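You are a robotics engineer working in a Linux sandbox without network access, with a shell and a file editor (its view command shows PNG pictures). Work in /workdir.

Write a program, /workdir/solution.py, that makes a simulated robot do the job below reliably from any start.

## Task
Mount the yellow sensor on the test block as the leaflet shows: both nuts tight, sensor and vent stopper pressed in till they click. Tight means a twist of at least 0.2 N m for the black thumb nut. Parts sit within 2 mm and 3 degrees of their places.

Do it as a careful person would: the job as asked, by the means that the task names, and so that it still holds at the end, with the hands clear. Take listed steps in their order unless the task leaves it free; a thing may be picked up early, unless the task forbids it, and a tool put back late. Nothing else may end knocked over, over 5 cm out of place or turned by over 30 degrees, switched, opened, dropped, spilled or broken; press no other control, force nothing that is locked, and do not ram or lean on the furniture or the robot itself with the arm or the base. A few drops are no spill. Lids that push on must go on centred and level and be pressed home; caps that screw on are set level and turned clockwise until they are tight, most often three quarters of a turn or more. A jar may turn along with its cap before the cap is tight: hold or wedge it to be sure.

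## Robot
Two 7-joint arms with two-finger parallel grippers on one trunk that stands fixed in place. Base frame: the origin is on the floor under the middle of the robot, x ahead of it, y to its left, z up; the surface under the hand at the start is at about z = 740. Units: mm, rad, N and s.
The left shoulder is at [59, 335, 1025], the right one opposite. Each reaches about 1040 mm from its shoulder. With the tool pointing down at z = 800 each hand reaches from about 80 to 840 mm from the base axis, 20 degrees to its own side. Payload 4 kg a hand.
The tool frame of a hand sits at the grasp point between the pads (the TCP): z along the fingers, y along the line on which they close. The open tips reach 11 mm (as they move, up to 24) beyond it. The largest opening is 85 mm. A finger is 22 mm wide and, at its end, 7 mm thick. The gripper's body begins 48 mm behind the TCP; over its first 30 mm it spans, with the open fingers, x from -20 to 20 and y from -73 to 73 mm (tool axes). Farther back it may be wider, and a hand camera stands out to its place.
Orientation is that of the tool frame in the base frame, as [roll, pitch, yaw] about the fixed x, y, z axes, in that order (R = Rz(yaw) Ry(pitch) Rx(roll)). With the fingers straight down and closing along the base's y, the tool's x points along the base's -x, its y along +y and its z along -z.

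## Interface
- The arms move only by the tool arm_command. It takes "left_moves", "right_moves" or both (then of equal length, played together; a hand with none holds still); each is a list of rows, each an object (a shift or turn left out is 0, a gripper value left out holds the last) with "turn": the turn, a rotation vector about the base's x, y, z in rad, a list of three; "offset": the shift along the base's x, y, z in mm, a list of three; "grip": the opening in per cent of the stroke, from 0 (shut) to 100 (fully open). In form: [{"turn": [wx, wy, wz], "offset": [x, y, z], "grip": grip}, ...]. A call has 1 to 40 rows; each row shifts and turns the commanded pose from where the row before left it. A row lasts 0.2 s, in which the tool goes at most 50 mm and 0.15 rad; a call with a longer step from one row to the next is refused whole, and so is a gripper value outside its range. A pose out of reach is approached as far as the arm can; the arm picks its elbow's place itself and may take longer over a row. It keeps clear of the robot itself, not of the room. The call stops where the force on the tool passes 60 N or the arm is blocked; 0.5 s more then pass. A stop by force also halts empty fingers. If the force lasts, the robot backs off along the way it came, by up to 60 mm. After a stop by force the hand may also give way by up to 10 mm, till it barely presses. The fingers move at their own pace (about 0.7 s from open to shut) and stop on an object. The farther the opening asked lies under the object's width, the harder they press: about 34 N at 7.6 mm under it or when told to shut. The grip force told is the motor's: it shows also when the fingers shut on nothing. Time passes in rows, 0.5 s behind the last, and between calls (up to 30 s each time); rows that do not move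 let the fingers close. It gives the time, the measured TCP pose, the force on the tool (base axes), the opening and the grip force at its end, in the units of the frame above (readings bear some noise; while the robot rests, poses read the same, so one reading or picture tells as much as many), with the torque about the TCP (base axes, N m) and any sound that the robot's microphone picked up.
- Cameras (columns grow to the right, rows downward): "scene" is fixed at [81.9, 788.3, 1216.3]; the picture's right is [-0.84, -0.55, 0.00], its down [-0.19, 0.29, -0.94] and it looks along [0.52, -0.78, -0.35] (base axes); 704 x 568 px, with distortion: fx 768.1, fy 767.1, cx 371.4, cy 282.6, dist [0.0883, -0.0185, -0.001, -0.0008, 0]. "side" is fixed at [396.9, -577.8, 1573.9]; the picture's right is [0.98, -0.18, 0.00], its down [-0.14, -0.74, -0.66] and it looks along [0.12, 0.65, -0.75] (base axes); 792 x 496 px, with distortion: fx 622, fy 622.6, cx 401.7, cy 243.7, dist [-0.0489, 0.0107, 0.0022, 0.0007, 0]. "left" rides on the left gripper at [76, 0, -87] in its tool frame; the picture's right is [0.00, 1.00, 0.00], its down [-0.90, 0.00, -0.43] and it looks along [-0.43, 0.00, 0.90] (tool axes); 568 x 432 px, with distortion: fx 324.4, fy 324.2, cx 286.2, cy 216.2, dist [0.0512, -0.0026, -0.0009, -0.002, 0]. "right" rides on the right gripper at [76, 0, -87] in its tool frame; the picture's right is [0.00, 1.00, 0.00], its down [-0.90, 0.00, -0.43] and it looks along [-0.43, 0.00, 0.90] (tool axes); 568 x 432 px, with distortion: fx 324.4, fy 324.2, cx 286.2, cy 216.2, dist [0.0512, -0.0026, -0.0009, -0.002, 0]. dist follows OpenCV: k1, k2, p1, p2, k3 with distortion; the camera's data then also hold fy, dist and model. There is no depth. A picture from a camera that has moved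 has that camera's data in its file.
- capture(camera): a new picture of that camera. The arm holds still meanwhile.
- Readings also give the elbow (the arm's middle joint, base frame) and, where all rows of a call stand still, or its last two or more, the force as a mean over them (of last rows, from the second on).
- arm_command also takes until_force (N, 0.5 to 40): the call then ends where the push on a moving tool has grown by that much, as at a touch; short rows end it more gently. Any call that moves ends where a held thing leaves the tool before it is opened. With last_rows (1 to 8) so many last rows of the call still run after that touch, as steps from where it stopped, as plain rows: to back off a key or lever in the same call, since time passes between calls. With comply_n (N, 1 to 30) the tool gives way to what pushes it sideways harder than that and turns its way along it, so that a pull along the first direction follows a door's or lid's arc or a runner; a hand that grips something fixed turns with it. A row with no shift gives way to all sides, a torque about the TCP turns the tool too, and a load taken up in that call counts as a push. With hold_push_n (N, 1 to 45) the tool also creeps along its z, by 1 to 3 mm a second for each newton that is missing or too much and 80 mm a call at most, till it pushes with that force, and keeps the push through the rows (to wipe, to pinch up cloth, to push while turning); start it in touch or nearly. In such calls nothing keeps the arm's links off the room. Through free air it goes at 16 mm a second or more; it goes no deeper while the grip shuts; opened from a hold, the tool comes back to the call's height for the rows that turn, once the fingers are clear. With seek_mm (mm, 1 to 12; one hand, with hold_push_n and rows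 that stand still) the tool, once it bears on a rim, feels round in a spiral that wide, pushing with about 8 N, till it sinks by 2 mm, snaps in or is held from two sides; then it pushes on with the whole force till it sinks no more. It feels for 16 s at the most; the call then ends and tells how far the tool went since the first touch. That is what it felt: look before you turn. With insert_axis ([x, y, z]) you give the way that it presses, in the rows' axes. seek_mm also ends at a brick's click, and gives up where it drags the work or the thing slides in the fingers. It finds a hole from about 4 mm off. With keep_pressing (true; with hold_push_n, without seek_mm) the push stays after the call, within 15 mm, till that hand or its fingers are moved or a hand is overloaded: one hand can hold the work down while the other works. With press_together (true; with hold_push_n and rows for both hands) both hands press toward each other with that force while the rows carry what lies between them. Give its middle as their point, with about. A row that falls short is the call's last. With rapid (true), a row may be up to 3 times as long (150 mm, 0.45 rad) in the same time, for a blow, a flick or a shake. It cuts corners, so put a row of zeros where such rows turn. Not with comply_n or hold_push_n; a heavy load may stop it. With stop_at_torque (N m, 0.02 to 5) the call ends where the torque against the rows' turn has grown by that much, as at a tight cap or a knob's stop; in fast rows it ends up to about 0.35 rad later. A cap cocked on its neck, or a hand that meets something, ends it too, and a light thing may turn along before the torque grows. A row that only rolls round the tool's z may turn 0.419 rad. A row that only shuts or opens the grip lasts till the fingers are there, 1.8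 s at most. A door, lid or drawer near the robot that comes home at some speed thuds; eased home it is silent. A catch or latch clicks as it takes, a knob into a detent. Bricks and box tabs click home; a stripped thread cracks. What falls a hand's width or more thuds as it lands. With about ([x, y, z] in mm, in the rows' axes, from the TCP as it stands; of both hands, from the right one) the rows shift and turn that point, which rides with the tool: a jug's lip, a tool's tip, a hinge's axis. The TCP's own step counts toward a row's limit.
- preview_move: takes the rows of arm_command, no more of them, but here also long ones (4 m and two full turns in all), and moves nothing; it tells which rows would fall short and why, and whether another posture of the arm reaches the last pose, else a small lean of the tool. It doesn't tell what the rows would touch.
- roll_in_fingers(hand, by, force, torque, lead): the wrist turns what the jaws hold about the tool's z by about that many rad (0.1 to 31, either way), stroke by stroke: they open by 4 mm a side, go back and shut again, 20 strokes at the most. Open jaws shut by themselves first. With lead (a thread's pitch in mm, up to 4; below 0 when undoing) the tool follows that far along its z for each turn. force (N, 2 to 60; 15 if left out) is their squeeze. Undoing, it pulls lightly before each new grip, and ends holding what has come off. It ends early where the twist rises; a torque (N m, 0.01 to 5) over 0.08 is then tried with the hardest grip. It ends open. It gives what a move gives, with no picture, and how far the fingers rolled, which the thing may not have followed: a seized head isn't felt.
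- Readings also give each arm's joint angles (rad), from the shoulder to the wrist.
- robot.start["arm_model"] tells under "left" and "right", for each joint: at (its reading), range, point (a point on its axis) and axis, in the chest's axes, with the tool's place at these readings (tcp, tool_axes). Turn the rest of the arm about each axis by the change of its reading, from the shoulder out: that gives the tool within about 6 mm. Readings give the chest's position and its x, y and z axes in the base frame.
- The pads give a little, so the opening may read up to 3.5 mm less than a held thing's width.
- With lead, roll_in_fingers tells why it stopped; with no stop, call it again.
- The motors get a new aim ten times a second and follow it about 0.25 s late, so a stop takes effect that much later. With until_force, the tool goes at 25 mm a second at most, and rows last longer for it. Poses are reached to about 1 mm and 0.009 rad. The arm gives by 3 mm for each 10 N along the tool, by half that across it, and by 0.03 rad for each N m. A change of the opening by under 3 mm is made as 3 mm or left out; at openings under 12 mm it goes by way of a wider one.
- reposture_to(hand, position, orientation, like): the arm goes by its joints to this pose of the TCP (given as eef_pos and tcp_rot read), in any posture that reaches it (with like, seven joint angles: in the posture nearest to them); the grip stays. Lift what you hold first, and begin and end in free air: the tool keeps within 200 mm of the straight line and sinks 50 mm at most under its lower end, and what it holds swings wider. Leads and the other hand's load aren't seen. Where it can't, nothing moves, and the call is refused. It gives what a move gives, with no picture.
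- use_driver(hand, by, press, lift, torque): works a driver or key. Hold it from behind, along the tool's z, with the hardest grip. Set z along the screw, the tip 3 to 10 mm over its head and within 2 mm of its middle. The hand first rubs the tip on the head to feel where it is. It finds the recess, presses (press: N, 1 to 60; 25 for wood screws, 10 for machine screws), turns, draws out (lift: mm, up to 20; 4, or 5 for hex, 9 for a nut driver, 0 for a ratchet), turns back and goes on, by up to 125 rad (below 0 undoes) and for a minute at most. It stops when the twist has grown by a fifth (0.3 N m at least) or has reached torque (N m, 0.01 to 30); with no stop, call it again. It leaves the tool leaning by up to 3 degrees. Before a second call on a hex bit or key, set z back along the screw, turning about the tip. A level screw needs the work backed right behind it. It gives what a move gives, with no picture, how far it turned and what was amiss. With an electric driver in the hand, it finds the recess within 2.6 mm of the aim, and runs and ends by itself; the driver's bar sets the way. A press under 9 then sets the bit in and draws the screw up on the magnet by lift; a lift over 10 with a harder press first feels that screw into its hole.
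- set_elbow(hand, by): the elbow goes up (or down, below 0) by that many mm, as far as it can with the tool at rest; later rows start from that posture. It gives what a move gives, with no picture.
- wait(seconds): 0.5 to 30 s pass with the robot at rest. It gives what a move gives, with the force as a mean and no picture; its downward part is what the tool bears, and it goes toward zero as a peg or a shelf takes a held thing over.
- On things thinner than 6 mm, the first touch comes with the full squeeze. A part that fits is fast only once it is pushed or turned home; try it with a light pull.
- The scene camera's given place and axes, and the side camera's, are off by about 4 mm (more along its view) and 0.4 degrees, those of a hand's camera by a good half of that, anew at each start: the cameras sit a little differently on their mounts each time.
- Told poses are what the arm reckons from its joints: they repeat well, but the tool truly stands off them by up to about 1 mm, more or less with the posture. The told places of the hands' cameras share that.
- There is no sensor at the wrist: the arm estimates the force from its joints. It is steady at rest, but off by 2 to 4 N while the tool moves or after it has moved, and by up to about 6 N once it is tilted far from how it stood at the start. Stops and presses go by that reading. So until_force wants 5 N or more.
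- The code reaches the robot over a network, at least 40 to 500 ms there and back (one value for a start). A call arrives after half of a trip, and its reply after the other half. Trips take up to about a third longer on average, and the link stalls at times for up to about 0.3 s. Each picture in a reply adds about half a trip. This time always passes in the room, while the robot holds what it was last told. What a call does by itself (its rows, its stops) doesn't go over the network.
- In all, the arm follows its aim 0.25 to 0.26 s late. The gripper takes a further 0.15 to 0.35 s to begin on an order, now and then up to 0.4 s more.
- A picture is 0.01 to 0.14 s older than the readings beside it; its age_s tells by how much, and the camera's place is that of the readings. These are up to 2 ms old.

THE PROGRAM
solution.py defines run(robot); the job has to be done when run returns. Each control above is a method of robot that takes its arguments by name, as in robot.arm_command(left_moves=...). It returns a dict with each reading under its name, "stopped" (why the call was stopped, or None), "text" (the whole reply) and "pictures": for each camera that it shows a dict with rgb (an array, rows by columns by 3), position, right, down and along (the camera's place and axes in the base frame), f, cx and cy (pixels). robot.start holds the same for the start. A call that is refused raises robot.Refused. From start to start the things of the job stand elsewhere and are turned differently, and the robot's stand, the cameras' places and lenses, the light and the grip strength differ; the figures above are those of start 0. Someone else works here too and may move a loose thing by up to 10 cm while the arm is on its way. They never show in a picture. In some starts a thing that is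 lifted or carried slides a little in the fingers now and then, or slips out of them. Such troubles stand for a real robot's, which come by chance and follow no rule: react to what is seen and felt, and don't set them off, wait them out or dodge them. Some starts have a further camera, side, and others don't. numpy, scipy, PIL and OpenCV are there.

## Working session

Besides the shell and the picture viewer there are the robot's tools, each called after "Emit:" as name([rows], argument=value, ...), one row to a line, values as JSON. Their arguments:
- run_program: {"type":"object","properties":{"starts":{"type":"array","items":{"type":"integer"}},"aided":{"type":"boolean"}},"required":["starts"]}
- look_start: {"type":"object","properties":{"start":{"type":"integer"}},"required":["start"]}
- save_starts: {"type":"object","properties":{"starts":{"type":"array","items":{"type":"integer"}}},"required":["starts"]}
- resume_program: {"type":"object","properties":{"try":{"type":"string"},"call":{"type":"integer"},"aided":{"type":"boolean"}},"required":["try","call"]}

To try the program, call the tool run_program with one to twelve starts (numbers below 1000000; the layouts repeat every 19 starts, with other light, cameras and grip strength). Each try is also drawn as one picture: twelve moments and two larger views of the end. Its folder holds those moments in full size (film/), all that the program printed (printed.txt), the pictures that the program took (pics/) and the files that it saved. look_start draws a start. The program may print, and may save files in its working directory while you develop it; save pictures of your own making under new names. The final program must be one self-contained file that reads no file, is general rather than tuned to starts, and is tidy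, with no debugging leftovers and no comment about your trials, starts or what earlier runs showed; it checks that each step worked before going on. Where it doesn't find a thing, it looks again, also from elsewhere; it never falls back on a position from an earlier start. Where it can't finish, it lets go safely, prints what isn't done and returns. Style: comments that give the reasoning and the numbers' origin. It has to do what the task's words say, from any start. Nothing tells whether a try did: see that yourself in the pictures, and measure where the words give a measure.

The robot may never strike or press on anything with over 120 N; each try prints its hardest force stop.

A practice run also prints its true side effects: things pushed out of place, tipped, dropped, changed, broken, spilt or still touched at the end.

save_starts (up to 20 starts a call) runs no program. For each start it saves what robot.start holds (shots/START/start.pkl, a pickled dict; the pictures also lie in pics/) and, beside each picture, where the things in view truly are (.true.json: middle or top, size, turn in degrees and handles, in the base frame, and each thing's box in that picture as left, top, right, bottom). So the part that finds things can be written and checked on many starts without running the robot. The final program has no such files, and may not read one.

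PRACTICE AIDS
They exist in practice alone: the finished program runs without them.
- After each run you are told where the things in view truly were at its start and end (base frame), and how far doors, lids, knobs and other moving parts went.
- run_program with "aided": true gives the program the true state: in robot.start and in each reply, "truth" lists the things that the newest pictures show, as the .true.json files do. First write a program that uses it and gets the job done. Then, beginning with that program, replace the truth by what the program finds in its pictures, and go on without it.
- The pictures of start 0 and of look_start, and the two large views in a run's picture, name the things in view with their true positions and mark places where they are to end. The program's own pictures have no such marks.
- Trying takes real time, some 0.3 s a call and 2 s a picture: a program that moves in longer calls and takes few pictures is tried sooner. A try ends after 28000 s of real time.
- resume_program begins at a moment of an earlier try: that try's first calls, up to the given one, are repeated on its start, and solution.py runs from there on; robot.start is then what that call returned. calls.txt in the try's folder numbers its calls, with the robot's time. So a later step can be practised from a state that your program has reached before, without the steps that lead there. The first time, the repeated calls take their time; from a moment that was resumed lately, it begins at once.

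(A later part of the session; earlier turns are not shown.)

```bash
        placed = apply(pose, points)
        clutter = self.clutter_at(placed)
        gaps = (placed[:, 2] - self.table(hand) - clutter)[(clutter > 0) | (points[:, 2] < -25)]
        return min([gaps.min()] + [thing.distance(placed).min() for thing in things])

    # ------------------------------------------------------------------------ moving about

    @staticmethod
    def parking(hand):
        """Out on its own side, beyond the other hand's work."""
        return tool_pose((380, hand.sign * 480, 1020), hand.sign * np.pi / 2)

    def park(self, hand):
        if norm((hand.pose - self.parking(hand))[:3, 3]) > 5:
            self.fly(hand, self.parking(hand))

    def travel(self, hand, goal, opening=None):
        self.park(self.hands[1 - self.hands.index(hand)])
        return self.fly(hand, goal, opening)

    def fly(self, hand, goal, opening=None):
        """Take the hand to the goal; tells whether it got there. If a joint came to its stop or the
        hand met something, it tries once more from higher up and from its usual posture."""
        if hand.move(*self.flight(hand, goal, opening, 15), step=48, grip=opening):
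            return True
        say('FLY short', (hand.pose - goal)[:3, 3], REC.last['stopped'], round(hand.strain(goal), 2))  #DEV
        hand.rise(80, step=35)
        hand.reposture(hand.aim)
        return hand.move(*self.flight(hand, goal, opening, 60), step=48, grip=opening)

    def flight(self, hand, goal, opening, margin):
        """Poses up, across and down, with the hand and what it holds by the margin over all things
        near the way. A held thing is carried no higher, and at half the speed."""
        points = np.vstack([hand_points(hand.opening), finger_points(opening or hand.opening)]
                           + ([hand.held.cloud[::5]] if hand.held else []))
        things = [(thing, thing.cloud[:, 2].max()) for thing in self.fixed(hand) + self.loose]
        way = np.array([hand.aim] + hand.path(hand.aim, goal, 25 if hand.held else 35, hand.joints[6])[0])
        heights = way[:, 2, 3].copy()
        if hand.held:
            heights[1:-1] = 0
        for k, pose in enumerate(way):
            placed = apply(pose, points)
            ground = self.table(hand) + self.clutter_at(placed)
            for thing, top in things:
                near = thing.distance(np.c_[placed[:, :2], np.full(len(placed), thing.middle[2] - 8)]) < 25
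                ground[near] = np.maximum(ground[near], top)
            heights[k] = max(heights[k], pose[2, 3] + margin + (ground - placed[:, 2]).max())
        apart = norm(way[:, None, :2, 3] - way[None, :, :2, 3], axis=-1)
        way[:, 2, 3] = (heights - apart).max(1)                 # climbs at 45 degrees
        poses = list(way) + [goal]
        return [pose for pose, last in zip(poses, [hand.aim] + poses) if np.abs(pose - last).max() > 1e-3] or [goal]

    # ------------------------------------------------------------------------ looking

    def look_at(self, hand, point, yaw, distance=180):
        """A picture of the point, as nearly upright, at that yaw and at that distance as the arm's
        reach and the things around allow. From 180 mm a pixel is 0.55 mm."""
        outward = np.cross(unit((point - hand.shoulder) * (1, 1, 0)), UP)
        options = []
        for spin, lean, back in itertools.product((0, np.pi / 2, -np.pi / 2, np.pi), np.arange(6) * 0.13, (0, 40, 80)):
            pose = camera_at(point, distance + back, yaw + spin, lean * outward)
            options.append((5 * max(hand.strain(pose) - 0.8, 0) + lean + abs(spin) / 2 + back / 100, pose))
        for _, pose in cheapest(options):
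            if self.clearance(hand, pose, OPEN_HAND, self.fixed(hand) + self.loose) > 15:
                self.travel(hand, pose, FULL_OPENING)
                break
        return hand.look()

    def survey(self):
        """Find the block, calibrate the cameras, then find the parts. Three pictures a hand cover
        the bench: each takes in about 600 mm of x and 250 mm of y."""
        for hand in self.hands:
            hand.reposture(self.parking(hand))
        for hand in self.hands:
            for y in (330, 150, -30):
                self.travel(hand, tool_pose((600, hand.sign * y, 1000), hand.sign * np.pi / 2), FULL_OPENING)
                self.first_views.append((hand, hand.look()))
            hand.mount_error = mount_from_pads([view for _, view in self.first_views[-3:]])
        views = list(self.first_views)
        blocks = []
        for hand, view in views:
            view.camera = view.told @ hand.mount_error
            blocks += [block for block in detect(view, BLOCK, TABLE, []) if view.shows(block.cloud).mean() > 0.6]
        if not blocks:
            raise Trouble('the test block was not found')
        self.block = best_of(blocks)
        for hand in self.hands[::-1]:
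            self.calibrate(hand)
        for hand, view in views:
            view.camera = view.told @ hand.mount_error
            for shape in WANTED:
                self.loose += detect(view, shape, self.table(hand), self.fixed(hand) + self.loose)
            self.map_table(hand, view)
        for thing in sorted(self.loose, key=lambda thing: thing.support):
            if self.count(thing.shape) > WANTED[thing.shape]:
                self.loose.remove(thing)
        self.map_clutter()
        say('survey', [(t.shape.name[-5:], round(t.support, 2)) for t in self.loose if t.support < 0.65], [s.name for s in WANTED if self.count(s) < WANTED[s]])  #DEV

    def calibrate(self, hand):
        """Find how the camera sits on this hand, and the block's place by this arm's readings,
        from the open pads and from four views of the bare block that differ as much as may be."""
        leans = [0.3 * np.array([np.cos(a), np.sin(a), 0]) for a in np.arange(8) * np.pi / 4]
        poses = [camera_at(self.block.middle, distance, yaw, lean * scale) for yaw in np.arange(8) * np.pi / 4
                 for lean in leans for distance, scale in ((220, 1), (260, 1.7))]
        poses = [pose for pose in poses if hand.strain(pose) < 0.7 and abs(hand.posture(pose)[2]) < 2.8
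                 and angle_between((pose @ CAMERA_MOUNT)[:3, 2], -UP) < 0.75]
        chosen = poses[:1]
        while 0 < len(chosen) < 4:
            chosen.append(max(poses, key=lambda pose: min(
                norm(turn_of(pose @ inv(other))) + 2 * angle_between(pose[:3, 2], other[:3, 2]) for other in chosen)))
        views = []
        for pose in sorted(chosen, key=lambda pose: abs(hand.posture(pose)[2] - hand.joints[6])):
            self.travel(hand, pose)
            views.append(hand.look())
        if not views:
            return
        self.first_views += [(hand, view) for view in views]
        block = best_of(settle(view, [self.block], 8, ()) for view in views)

        def scene(x):
            """x: the camera on its mount, the block, and each view's own error of the arm."""
            cameras = [view.told @ remounted(hand.mount_error, x) for view in views]
            return [(view, camera, Thing(OPEN_PADS, view.tool), ()) for view, camera in zip(views, cameras)] \
                + [(view, shifted(camera, error), nudged(block, x[6:12]), ())
                   for view, camera, error in zip(views, cameras, x[12:].reshape(-1, 3))]

        x, support = solve(scene, MOUNT_SLACK + [3, 3, 3, 0.002, 0.002, 0.02] + [0.2] * 3 * len(views), (6, 4, 3, 2, 2))
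        say(hand.side, 'calibrated', round(support, 2), x[:3], x[3:6] * 1e3, 'block', nudged(block, x[6:12]).middle)  #DEV
        if support > SURE:
            hand.mount_error = remounted(hand.mount_error, x)
            hand.block = self.block = nudged(block, x[6:12])

    def map_table(self, hand, view):
        bare, shown = from_above(view, (view.colours['table'] & (view.clear > 0), view.clear), self.table(hand))
        self.bare |= bare > 0.5
        self.seen |= shown > 0.5

    def map_clutter(self):
        """Whatever covers the table and is no known thing is clutter. Its height is unknown:
        take it to rise at 55 degrees from 20 mm at its rim, as the leaflet does."""
        covered = self.seen & ~self.bare
        for thing in [self.block] + self.loose:
            covered &= thing.distance(map_at(TABLE + 8)) > 25
        covered = cv2.morphologyEx(covered.astype(np.uint8), cv2.MORPH_OPEN, np.ones((7, 7), np.uint8))
        self.clutter = covered * (20 + 1.43 * CELL * cv2.distanceTransform(covered, cv2.DIST_L2, 3))

    def levelled(self, hand, thing):
        """The thing set down on the table or the block, if it was seen within 2.5 mm of that."""
        gap = min((thing.bottom - self.table(hand) - level for level in (0, HEIGHTS[BLOCK])), key=abs)
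        return Thing(thing.shape, shifted(thing.pose, -gap * (abs(gap) < 2.5) * UP), thing.support)

    def check(self, hand, thing, yaw):
        """Look closely at a loose thing, and put right what is known of it and of those round it.
        Someone may have moved them: those that are not there are struck out and looked for."""
        view = self.look_at(hand, thing.middle, yaw)
        for other in [thing] + thing.near(self.loose, 90):
            if other is thing or view.shows(other.cloud).mean() > 0.95:
                level = self.levelled(hand, other)
                guesses = [nudged(level, np.r_[0, 0, 0, a * UP]) for a in other.shape.yaws(other.way, 48)]
                fitted = settle(view, guesses, 6, other.near(self.fixed(hand) + self.loose, 90))
                if fitted.support < 0.55 or norm(fitted.middle - other.middle) > 2.5: say('  refit', other.shape.name, round(fitted.support, 2), fitted.middle - other.middle)  #DEV
                if fitted.support > 0.5:
                    other.pose, other.support = fitted.pose, fitted.support
                elif other is thing or fitted.support < 0.35:
                    self.loose.remove(other)
                    if other.shape is STAND:
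                        self.loose += detect(view, STAND, self.table(hand), self.fixed(hand) + self.loose)[:1]
                    else:
                        self.search(other.shape, other.middle)
                        return

    def examine(self, shape, point):
        """Look at the point from two sides; if a thing of that shape lies there, enter it."""
        hand = min(self.hands, key=lambda hand: norm(hand.shoulder - point))
        views = [self.look_at(hand, point, side * hand.sign * np.pi / 2) for side in (1, -1)]
        thing = recognise(views, shape, point, self.table(hand),
                          [other for other in self.fixed(hand) if other.distance(point) < 60])
        say('  examine', shape.name, point, thing and (round(thing.support, 2), np.degrees(np.arccos(min(thing.up[2], 1))).round(), true_err(thing)), tru(shape))  #DEV
        if not thing or thing.near(self.fixed(hand)[1:] + self.loose, 1):
            return False
        self.loose.append(self.levelled(hand, thing))
        return True

    def search(self, shape, near):
        """Find a thing that has fallen, was moved or was missed. The first pictures are taken
        again, those that show the place near first, and compared; then the bench's ends are seen."""
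        round_it = near + [(x, y, 0) for x in range(-100, 101, 25) for y in range(-100, 101, 25)]
        stations = [(hand, before.tool, before) for hand, before in sorted(
            self.first_views, key=lambda pair: -pair[1].shows(round_it).mean())]
        stations += [(hand, tool_pose((x, hand.sign * 420, 1000), -hand.sign * np.pi / 2), None)
                     for hand in self.hands for x in (450, 700)]
        tried = []
        for hand, pose, before in stations:
            self.travel(hand, pose, FULL_OPENING)
            view, (block, *known) = hand.look(), self.fixed(hand) + self.loose
            points = [np.array([x, y, TABLE + 10]) for x, y, _ in spot(view, shape, self.table(hand), [block] + known)]
            points += changes(view, before, shape, block, known) if before else []
            for point in sorted(points, key=lambda point: norm((point - near)[:2])):
                if all(norm(point - other) > 10 for other in tried) and len(tried) < 12:
                    tried.append(point)
                    if self.examine(shape, point):
                        return
        raise Trouble(f'the {shape.name} was not found')

    # ------------------------------------------------------------------------ choosing grasps

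    def best_pose(self, hand, thing, hold, things):
        """The cost of that hold on the thing (inf if it can't be had), and the hand's pose for it."""
        options = []
        for spin in np.arange(24 if thing.shape.symmetric and abs(thing.up[2]) > 0.99 else 1) * np.pi / 12:
            pose = thing.pose @ frame(turn(spin * UP)) @ inv(hold.pose)
            strain = max(hand.strain(pose), hand.strain(shifted(pose, 70 * UP)))
            if strain < 1:
                roll = hand.posture(pose)[2]
                options.append((strain ** 2 + max(abs(roll) - 2.5, 0) + 0.03 * abs(roll - hand.joints[6]), pose))
        best, things = (np.inf, None), thing.near(things, 170)
        for cost, pose in cheapest(options):
            if cost < best[0]:
                gap = self.clearance(hand, pose, hold.points, things)
                if gap > 0:
                    best = cheapest([best, (cost + max(8 - gap, 0) ** 2 / 20, pose)])[0]
        return best

    def picks(self, thing, some_holds, others):
        """The ten best ways to pick the thing up with one of these holds."""
        found = []
        for hold, hand in itertools.product(some_holds, self.hands):
            if len(found) == 10 and hold.cost > found[-1].cost:
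                break
            cost, pose = self.best_pose(hand, thing, hold, others)
            if cost < np.inf:
                cost += hold.cost + 0.2 * (norm(hand.pose[:3, 3] - thing.middle) > 150)
                found = cheapest(found + [Plan(cost, hand, hold, thing, pose)])[:10]
        return found

    def seatings(self, shape, up, seat, others):
        """The ways to bring a thing that lies with that direction up into its seat."""
        found = []
        for hold, hand in itertools.product(holds_for(shape, up), self.hands):
            if hold.suits_seat and hand.block:
                cost, pose = self.best_pose(hand, Thing(shape, shifted(hand.block.pose @ seat, 4 * UP)), hold, others)
                if cost < np.inf:
                    found.append(Plan(cost + hold.cost, hand, hold, place=pose))
        return found

    def stages(self, thing):
        """Bare spots in easy reach of both hands at which to put the thing down, with their costs."""
        room = CELL * cv2.distanceTransform(self.bare.astype(np.uint8), cv2.DIST_L2, 3)
        spots = []
        for cell in itertools.product(range(60, 150, 15), range(150, 480, 20)):
            place = np.r_[MAP[cell], TABLE + 10]
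            gap = min([room[cell]] + [other.distance(place) for other in self.loose if other is not thing])
            if gap > 45:
                spots.append((max(100 - gap, 0) / 30 + norm(place - thing.middle) / 1000, place))
        return cheapest(spots)[:25]

    def plan(self, thing, seat):
        """Which hand takes the thing, how, and where to. It goes to its seat (in the block's frame)
        if one hold serves both ends well. Else it goes to a stage from which one does, and on the
        way it is turned toward the right way up. With no seat it is only moved aside."""
        shape, plans = thing.shape, [Plan(np.inf, None, None)]
        others = self.fixed(self.hands[0]) + [other for other in self.loose if other is not thing]
        for way in self.seatings(shape, thing.up, seat, others) if seat is not None else ():
            plans += [way._replace(cost=way.cost + pick.cost - pick.hold.cost, thing=thing, pick=pick.pick)
                      for pick in self.picks(thing, [way.hold], others) if pick.hand is way.hand]
        for way in [way for way in shape.ways if way.handlings <= thing.way.handlings]:
            if seat is None:
                onward = []
            elif way.handlings:
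                onward = [Plan(RELAY * way.handlings + hold.cost, hand, hold) for hand in self.hands for later in shape.ways
                          if later.handlings < way.handlings for hold in holds_for(shape, way.axes[2], later.axes[2])[:6]]
            else:
                onward = self.seatings(shape, way.axes[2], seat, others)
            least = RELAY + min((plan.cost for plan in onward), default=0 if seat is None else np.inf)
            if least < cheapest(plans)[0].cost:
                plans += self.relays(thing, way, onward, others, least, cheapest(plans)[0].cost)
        best = cheapest(plans)[0]
        return best if best.cost < np.inf else None

    def relays(self, thing, way, onward, others, least, best):
        """Plans that put the thing down in that way, on stages from which one of the onward plans
        can take it. They cost `least` or more; the search ends once it can't beat the best by much."""
        plans, picks = [], self.picks(thing, holds_for(thing.shape, thing.up, way.axes[2]), others)
        for extra, spot_ in self.stages(thing) if picks else ():
            if best < least + extra + picks[0].cost + 0.3:
                break
            for yaw in thing.shape.yaws(way, 12):
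                stage = thing.shape.resting(spot_, yaw, self.table(picks[0].hand), way)
                later = min((plan.cost + self.best_pose(plan.hand, stage, plan.hold, others)[0] for plan in onward), default=0)
                for pick in picks:
                    if pick.cost + RELAY + extra + later < best:
                        cost, place = self.best_pose(pick.hand, stage, pick.hold, others)
                        plans.append(pick._replace(cost=pick.cost + RELAY + extra + later + cost, place=place, stage=stage))
                        best = min(best, plans[-1].cost)
        return plans
EOF
cat > p5_job.py <<'EOF'


# ---------------------------------------------------------------------------- the job

def seat_at(xy, z, yaw=0.0):
    return frame(turn(yaw * UP), (*xy, z))


# seat    the thing's final pose in the block's frame; the heights were found by touch
# proud   how far over that it stands before it is screwed or pressed home
# entry   the height over that at which it begins to meet what takes it
# slack   from so far over that it may be let go: the rest it falls, or is drawn or pressed
# feel    it goes over a stud or into a bore, and is felt in if it bears on the rim
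Step = collections.namedtuple('Step', 'shape seat proud entry slack feel')
STEPS = ([Step(RING, seat_at(PORT, -3.3), 0, 3, 4.2, False), Step(FLANGE, seat_at(PORT, 4), 0, 3, 1.6, False)]
         + [Step(CLAMP, seat_at(stud, 0, yaw), 0, 30, 2, True) for stud, yaw in zip(STUDS, (-np.pi / 2, np.pi / 2))]
         + [Step(NUT, seat_at(stud, 18), 7, 5, 1.5, True) for stud in STUDS]
         + [Step(SENSOR, seat_at(PORT, 34), 1, 15, 3, True), Step(STOPPER, seat_at(VENT, 0), 1, 11, 4, True)])


class Job(Bench):

    # ------------------------------------------------------------------------ fetching

    def fetch(self, shape, seat, near):
        """Take up a thing of that shape with a hold that suits the seat; return the plan for it.
        If one is missing, it is looked for near that point first."""
        looked = None
        for _ in range(20):
            while self.count(shape) < WANTED[shape]:
                self.search(shape, near)
            things = sorted([thing for thing in self.loose if thing.shape is shape],
                            key=lambda thing: self.block.distance(thing.middle))
            # If there is no room for the fingers, a part that lies in the way is moved first.
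            choices = [(thing, seat) for thing in things] \
                + [(other, None) for other in things[0].near(self.loose, 45) if other.shape is not STAND]
            plan = next(filter(None, itertools.starmap(self.plan, choices)), None)
            if not plan:
                raise Trouble(f'the {shape.name} lies where no hand can take it')
            if looked != (plan.hand, plan.thing):
                looked = plan.hand, plan.thing
                self.check(plan.hand, plan.thing, yaw_and_lean(plan.pick)[0])
                continue
            say(plan.thing.shape.name, plan.hand.side, round(plan.cost, 2), plan.thing.middle, round(plan.thing.support, 2), 'err', true_err(plan.thing), 'w', plan.hold.width, 'lean', np.degrees([norm(yaw_and_lean(p)[1]) for p in (plan.pick, plan.place)]).round(), 'stage', plan.stage and (plan.stage.middle[:2], plan.stage.way.handlings))  #DEV
            looked = None
            if self.pick(plan):
                if not plan.stage:
                    return plan
                self.put_down(plan)
        raise Trouble(f'the {shape.name} could not be picked up')

    def pick(self, plan):
        """Tells whether the thing is in the hand. If not, it is looked at anew."""
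        hand, hold, thing = plan.hand, plan.hold, plan.thing
        across = plan.pick[:3, 1]
        above = shifted(plan.pick, 32 * unit(UP - across * across[2]))      # the pads pass it on both sides
        there = self.travel(hand, above, hold.opening) and hand.move(plan.pick, step=4, until_force=10)
        self.loose.remove(thing)
        if there:
            hand.grip(hold.width - 4.5)         # gives 16 to 21 N
            say('  grip', hand.opening, hand.squeeze)  #DEV
            if hand.squeeze > 8 and hand.opening < hold.width + 2.5:
                # The pads centre the thing between them; along them it is off by what the arm was.
                miss = (hand.pose - plan.pick)[:3, 3] @ plan.pick[:3, :3] * (1, 0, 1)
                hand.held = Thing(thing.shape, shifted(hold.pose, -miss))
                hand.rise(8, step=4)
                return True
            hand.grip(hold.opening)
        say('  PICK FAILED', there, hand.opening, (hand.pose - plan.pick)[:3, 3], tru(thing.shape))  #DEV
        hand.move(above, step=10)
        self.search(thing.shape, thing.middle)
        return False

    @staticmethod
    def in_hand(hand, view):
        """Correct the held thing's pose from the picture. The pads keep it from turning, but it
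        may have slid; that is taken to be so only if it fits the picture clearly better."""
        held, axes = Thing(hand.held.shape, view.tool @ hand.held.pose), view.tool[:3, :3]
        firm = fit([view], held, [1.5, 0.3, 0.6, 0.003, 0.003, 0.003], axes, reaches=(5, 3, 2, 2))
        slid = best_of(fit([view], guess, [2, 0.3, 2, 0.003, 0.003, 0.003], axes)
                       for guess in [firm] + sweep([view], [held], 9 * axes.T[[0, 2]]))
        fitted = slid if slid.support > firm.support + 0.06 else firm
        say('  in hand', round(firm.support, 2), round(slid.support, 2), (fitted.middle - held.middle) @ axes, 'true', true_err(fitted), tru(held.shape))  #DEV
        hand.held = Thing(held.shape, inv(view.tool) @ fitted.pose, fitted.support)

    @staticmethod
    def aim_for(hand, target, planned):
        """The tool's pose that brings the held thing to the target, as near to the planned as may be."""
        if hand.held.shape.symmetric:
            (a, b), (c, d) = (inv(target) @ planned @ hand.held.pose)[:2, :2]
            target = target @ frame(turn(np.arctan2(c - b, a + d) * UP))
        return target @ inv(hand.held.pose)

    @staticmethod
    def let_go(hand):
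        if hand.held:
            hand.held = None
            hand.grip(hand.opening + 10)
            hand.rise(20)

    def put_down(self, plan):
        """Put the held thing on its stage. If it was turned over, see how it has come to rest."""
        hand, stage = plan.hand, plan.stage
        self.travel(hand, shifted(plan.place, 25 * UP))
        self.in_hand(hand, hand.look())
        goal = self.aim_for(hand, stage.pose, plan.place)
        room = apply(goal, finger_points(hand.opening))[:, 2].min() - stage.bottom
        hand.move(shifted(goal, (8 - min(room, 0)) * UP))
        hand.lower(shifted(goal, max(-1, -room) * UP))
        self.let_go(hand)
        if plan.thing.up @ stage.shape.ways[0].axes[2] > 0.99:
            self.loose.append(stage)
        elif not self.examine(stage.shape, stage.middle):
            self.search(stage.shape, stage.middle)

    # ------------------------------------------------------------------------ seating

    def block_in(self, hand, view, thing):
        """The block as this very picture has it: the arm's readings are off by up to 1 mm, by posture."""
        block = fit([view], hand.block, [0.7, 0.7, 0.3, 1e-4, 1e-4, 0.002], others=[thing] + self.fixed(hand)[1:])
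        return block if block.support > SURE else hand.block

    def insert(self, plan, step):
        """Lower the held thing until it may be let go. If it won't go, look again from above."""
        hand, target = plan.hand, shifted(step.seat, step.proud * UP)
        for _ in range(3):
            above = shifted(self.aim_for(hand, hand.block.pose @ target, plan.place), (step.entry + 12) * UP)
            if not self.travel(hand, above):
                return False
            view = hand.look()
            self.in_hand(hand, view)
            block = self.block_in(hand, view, Thing(step.shape, view.tool @ hand.held.pose))
            goal = self.aim_for(hand, block.pose @ target, plan.place)
            hand.move(shifted(goal, (step.entry + 3) * UP), step=10)
            short, before = hand.lower(shifted(goal, -2 * UP)) - 2, np.inf
            say('  lowered', (hand.pose - goal)[:3, 3], hand.force)  #DEV
            # The clamps' feet clear the flange by half a millimetre, and the arm lands up to 0.7 off.
            for _ in range(6 if step.shape is FLANGE else 0):
                if norm((hand.pose - goal)[:2, 3] @ block.pose[:2, :2] * (0.5, 1)) > 0.35:
                    hand.move(shifted(goal, (max(short, 0) + 2) * UP))
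                    short = hand.lower(shifted(goal, -2 * UP)) - 2
                    say('  again', (hand.pose - goal)[:3, 3], hand.force)  #DEV
            while step.feel and step.slack < short < min(before - 1.5, step.entry + 4):
                hand.command([{}] * 5, hold_push_n=10, seek_mm=3, insert_axis=[0, 0, -1])
                short, before = (hand.pose - goal)[2, 3], short
                say('  seek', (hand.pose - goal)[:3, 3], hand.force, (REC.last['stopped'] or '')[30:70])  #DEV
            if short <= step.slack:
                return True
            hand.rise(step.entry + 12 - short, step=4)
        return False

    def sits(self, hand, shape, seat, height=2.0):
        """Look, from a second side if need be, whether the thing is within 2 mm and 3 degrees of the seat."""
        yaw = yaw_and_lean(hand.pose)[0]
        for spin in (0, np.pi / 2):
            view = self.look_at(hand, apply(hand.block.pose @ seat, shape.middle), yaw + spin)
            block = self.block_in(hand, view, Thing(shape, hand.block.pose @ seat))
            others = [thing for thing in self.fixed(hand) if thing.shape is not shape or shape in (CLAMP, NUT)]
            thing = fit([view], Thing(shape, block.pose @ seat), [1.5, 1.5, height / 2, 0.02, 0.02, 0.1],
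                        others=others, reaches=(5, 4, 3, 2, 2))
            miss = inv(seat) @ inv(block.pose) @ thing.pose
            twist = turn_of(miss) * (1, 1, not shape.symmetric)
            say('  sits', round(thing.support, 2), miss[:3, 3], np.degrees(twist), tru(shape))  #DEV
            if thing.support > 0.5 and norm(miss[:2, 3]) < 2 and abs(miss[2, 3]) < height and norm(twist) < np.radians(3):
                return True
        say('NOT SEATED', shape.name, tru(shape))  #DEV
        return False

    def tighten(self, hand, step):
        """Screw the held nut down: about 7 turns at a pitch of 1 mm, 2 turns a call. It is tight
        when the twist, well over the 0.2 N m asked for, comes at once in a new call."""
        hand.held, tight = None, False
        for _ in range(8):
            reply = hand.note(self.robot.roll_in_fingers(hand=hand.side, by=31, force=15, torque=0.35, lead=1.0))
            say('  rolled', reply['fingers rolled'], (reply['stopped'] or '')[:30], reply.get('heard'), tru(NUT))  #DEV
            tight = 'twist' in (reply['stopped'] or '') and reply['fingers rolled'] < 0.3
            if tight:
                break
            # The hand has followed the nut down; with the tips 30 over the block they clear the flange's hub.
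            height = hand.block.middle[2] + 30 + tip_length(GRIPS[NUT][0].width)
            hand.move(tool_pose((*hand.pose[:2, 3], height), yaw_and_lean(hand.pose)[0]), step=4)
        hand.rise(20)
        if tight and not self.sits(hand, NUT, step.seat):
            raise Trouble('a thumb nut is tight before it is down on its clamp')
        return tight

    def press(self, hand, step):
        """Press the thing home from straight above with the shut fingers, harder till it clicks.
        Push fits take up to 30 N."""
        self.mounted.append(Thing(step.shape, step.seat))
        top = (0, 0, step.shape.wires[:, 2].max() + tip_length(0))
        options = []
        for other, yaw in itertools.product([other for other in self.hands if other.block], np.arange(12) * np.pi / 6):
            pose = tool_pose(apply(other.block.pose @ step.seat, top), yaw)
            options.append((other.strain(pose) ** 2 + 0.2 * (other is not hand)
                            + 0.05 * abs(other.posture(pose)[2] - other.joints[6])
                            + max(20 - self.clearance(other, pose, HAND_POINTS, self.fixed(other)), 0), other, pose))
        _, hand, pose = cheapest(options)[0]
        self.travel(hand, shifted(pose, 25 * UP), 0)
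        hand.move(shifted(pose, 5 * UP), step=10)
        for force in (10, 24, 32, 40):
            if not any(other.heard_click for other in self.hands):
                hand.command([{}] * 8, hold_push_n=force)
                say('  press', force, REC.last.get('heard'), (hand.pose - pose)[:3, 3], hand.force, tru(step.shape))  #DEV
        hand.rise(30)
        self.mounted.pop()
        if not any(other.heard_click for other in self.hands) or not self.sits(hand, step.shape, step.seat):
            raise Trouble(f'the {step.shape.name} has not clicked home')

    def mount(self, step):
        """One step of the leaflet. A thing that isn't in its seat afterwards is looked for and taken again."""
        near = apply(self.block.pose @ step.seat, step.shape.middle)
        for hand in self.hands:
            hand.heard_click = False
        for _ in range(8):
            try:
                plan = self.fetch(step.shape, step.seat, near)
                hand, near = plan.hand, apply(self.block.pose @ step.seat, step.shape.middle)
                if not self.insert(plan, step):
                    self.put_down(plan._replace(place=plan.pick, stage=plan.thing))
                    continue
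            except Dropped:
                hand = next(hand for hand in self.hands if hand.held)
                near, shape, hand.held = apply(hand.pose, hand.held.middle), hand.held.shape, None
                say('DROPPED', shape.name, (near - self.block.middle).round(), tru(shape))  #DEV
                hand.rise(50)
                if shape is not step.shape:
                    self.search(shape, near)
                # It may have fallen into its seat; a nut is then taken off again, to be held for turning.
                if shape is not step.shape or shape is NUT or not hand.block or self.block.distance(near) > 80:
                    continue
            if step.shape is NUT:
                done = self.tighten(hand, step)
            else:
                self.let_go(hand)
                done = self.sits(hand, step.shape, shifted(step.seat, step.proud * UP), 2 + 2 * step.proud)
                if done and step.proud:
                    self.press(hand, step)
            if done:
                self.mounted.append(Thing(step.shape, step.seat))
                return
        raise Trouble(f'the {step.shape.name} does not go into its place')

    def withdraw(self):
        """Set down what a hand still holds, right where it is, and take both hands clear."""
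        for hand in self.hands:
            if hand.held:
                with contextlib.suppress(Dropped):
                    hand.lower(shifted(hand.aim, (TABLE - hand.aim[2, 3]) * UP), step=4)
                self.let_go(hand)
        for hand in sorted(self.hands, key=lambda hand: hand.pose[2, 3]):
            self.park(hand)


def run(robot):
    job = Job(robot)
    try:
        job.survey()
        for step in STEPS:
            job.mount(step)
    except (Trouble, robot.Refused) as trouble:
        print(f'Stopped: {trouble}. Not mounted:', ', '.join(step.shape.name for step in STEPS[len(job.mounted):]))
    job.withdraw()
EOF
sed -i 's/^import collections$/import collections\nimport contextlib/' p1_model.py
cat t_plan.py | head -40
```

```text
exec(open('lib.py').read()); exec(open('p4_bench.py').read())
from truth_all import truth
def say(*a): print(*a)
N={'centring ring':RING,'adapter flange':FLANGE,'claw clamp':CLAMP,'black thumb nut':NUT,'yellow sensor':SENSOR,'vent stopper':STOPPER,'sensor stand':STAND}
ST={1:(770,190),5:(770,140),10:(695,215),12:(720,190),15:(720,190),16:(720,190),17:(815,194),18:(770,190)}
def seat(xy,z,yaw=0): return frame(turn(yaw*UP),(*xy,z))
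for s in map(int,sys.argv[1:]):
    class R: start=pickle.load(open(f'shots/{s}/start.pkl','rb'))
    b=Bench(R); T=[t for t in truth(s) if t['name'] in N]
    if s in ST: T.append(dict(name='sensor stand',centre=[*ST[s],0],yaw=-90))
    for t in T:
        sh=N[t['name']]; yaw=np.radians(t['yaw']+(180 if sh is CLAMP else 90 if sh is STAND else 0)); c=np.array(t['centre'][:2],float)
        if sh.lying: c+=(5 if sh is SENSOR else 6)*np.array([np.cos(yaw),np.sin(yaw)])
        b.loose.append(Thing(sh,sh.resting(c,yaw,740)))
        if sh is STAND: b.block=Thing(BLOCK,frame(np.eye(3),(*(c-(140,125)),774)))
    for h in b.hands: h.block=b.block
    P=np.dstack([MAP,np.full(MAP.shape[:2],745)])
    b.bare=(b.block.distance(P)>0)&(MAP[...,0]>300)&(np.abs(MAP[...,1])<450)
    out=[];t0=time.time()
    for sh,se in ((RING,seat(PORT,-2.2)),(FLANGE,seat(PORT,5.3)),(CLAMP,seat(STUDS[0],0,-np.pi/2)),(CLAMP,seat(STUDS[1],0,np.pi/2)),(NUT,seat(STUDS[0],28)),(NUT,seat(STUDS[1],28)),(SENSOR,seat(PORT,35.3)),(STOPPER,seat(VENT,2))):
        th=[t for t in b.loose if t.shape is sh][0]; o=sh.name.split()[1][:3]+':'
        for k in range(3):
            p=b.plan(th,se)
            if not p: o+='NONE'; break
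            o+=f'{p.hand.side[0]}{p.cost:.1f}'
            if not p.stage: break
            th.pose=p.stage.pose; o+='>'
        b.loose.remove(th); b.mounted.append(Thing(sh,shifted(se,-10*UP) if sh is NUT else se)); out.append(o)
    print(s,f'{time.time()-t0:.0f}s',' '.join(out))
```

```bash
cd /workdir; ls; wc -l p*.py dev.py build.py; cat build.py; cat dev.py
```

```text
build.py
cal0.npy
cal1.py
cal13.npy
cal2.py
cal3.py
cal4.py
collect.py
dev.py
geo.py
lib.py
mont.py
obs
off.py
old
old2
ortho0.py
p1_model.py
p2_vision.py
p3_hand.py
p4_bench.py
p5_job.py
pics
runs
shots
show_starts.py
solution.py
start0
t1.py
t2.py
t3.py
t4.py
t5.py
t_cal.py
t_cal2.py
t_cal3.py
t_cal4.py
t_det0.py
t_det0_old.py
t_dims.py
t_dims2.py
t_drop0.py
t_drop1.py
t_drop2.py
t_drop3.py
t_hand.py
t_moved.py
t_pad.py
t_plan.py
truth_all.py
v
vis0.py
x_cal.py
x_drop.py
x_rim.py
x_show.py
x_survey.py
  309 p1_model.py
  351 p2_vision.py
  139 p3_hand.py
  436 p4_bench.py
  263 p5_job.py
   51 dev.py
   11 build.py
 1560 total
# usage: build.py [final] | [job=FILE] [replay=RUN:CALL]
import sys
a=dict(x.split('=') if '=' in x else (x,1) for x in sys.argv[1:])
parts=['p1_model.py','p2_vision.py','p3_hand.py']+a.get('job','p4_bench.py,p5_job.py').split(',')
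s=''.join(open(p).read() for p in parts)
if 'final' in a:
    s=''.join(l for l in s.splitlines(True) if not l.rstrip().endswith('#DEV'))
else:
    r,n=(a['replay'].split(':') if 'replay' in a else (None,0))
    s+=f"\nREPLAY={repr('/workdir/runs/'+r+'/log.pkl') if r else None}; UPTO={n}\n"+open('dev.py').read()
open(a.get('out','solution.py'),'w').write(s)


# ---- development hook (not part of the final program)
import pickle as _pk, time as _tm, os as _os
np.set_printoptions(suppress=True, precision=2, linewidth=170)
class _Rec:
    def __init__(s, robot, replay=None, upto=0):
        s._r, s.log, s.replay, s.upto = robot, [], replay, upto
        s.Refused = robot.Refused
        s.start = _unpack(replay[0][2]) if replay else robot.start
        s.log.append(('start', {}, _pack(s.start))); s.n = 0; s.last = s.start
    def __getattr__(s, name):
        def call(**k):
            s.n += 1
            if s.replay and s.n <= s.upto:
                assert s.replay[s.n][0] == name, (s.n, name, s.replay[s.n][0])
                r = _unpack(s.replay[s.n][2])
            else:
                r = getattr(s._r, name)(**k)
            s.log.append((name, k, _pack(r))); s.last = r
            return r
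        return call
def _pack(r):
    r = dict(r)
    r['pictures'] = {c: dict(p, rgb=cv2.imencode('.png', p['rgb'])[1]) for c, p in r.get('pictures', {}).items()}
    return r
def _unpack(r):
    r = dict(r)
    r['pictures'] = {c: dict(p, rgb=cv2.imdecode(p['rgb'], 1)) for c, p in r.get('pictures', {}).items()}
    return r
def say(*a):
    if REC.n >= REC.upto:
        print(f'[{REC.n}]', *a, file=open('trace.txt', 'a'))
        if str(a[0]).strip()[:4].isupper(): print(f'[{REC.n}]', *a)
def tru(shape):
    return ' '.join('(%.0f,%.0f,%.0f y%.0f t%.0f)' % (*t['centre'], t['yaw'], t['tilt']) for t in REC.last.get('truth', []) if shape.name in t['name'])
def true_err(thing):
    c = apply(thing.pose, {RING: (0, 0, 5), FLANGE: (0, 0, 15), CLAMP: (5.75, 0, 9), NUT: (0, 0, 8), SENSOR: (0, 0, 24), STOPPER: (0, 0, 2)}[thing.shape])
    e = [c - t['centre'] for t in REC.last.get('truth', []) if thing.shape.name in t['name']]
    return min(e, key=norm).round(1) if e else None
_run = run
def run(robot):
    global REC
    cv2.setNumThreads(1)
    REC = _Rec(robot, _pk.load(open(REPLAY, 'rb')) if REPLAY else None, UPTO)
    t0 = _tm.process_time()
    try:
        _run(REC)
    finally:
        _pk.dump(REC.log, open('log.pkl', 'wb'))
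        print('cpu', round(_tm.process_time() - t0), 'calls', REC.n)
```

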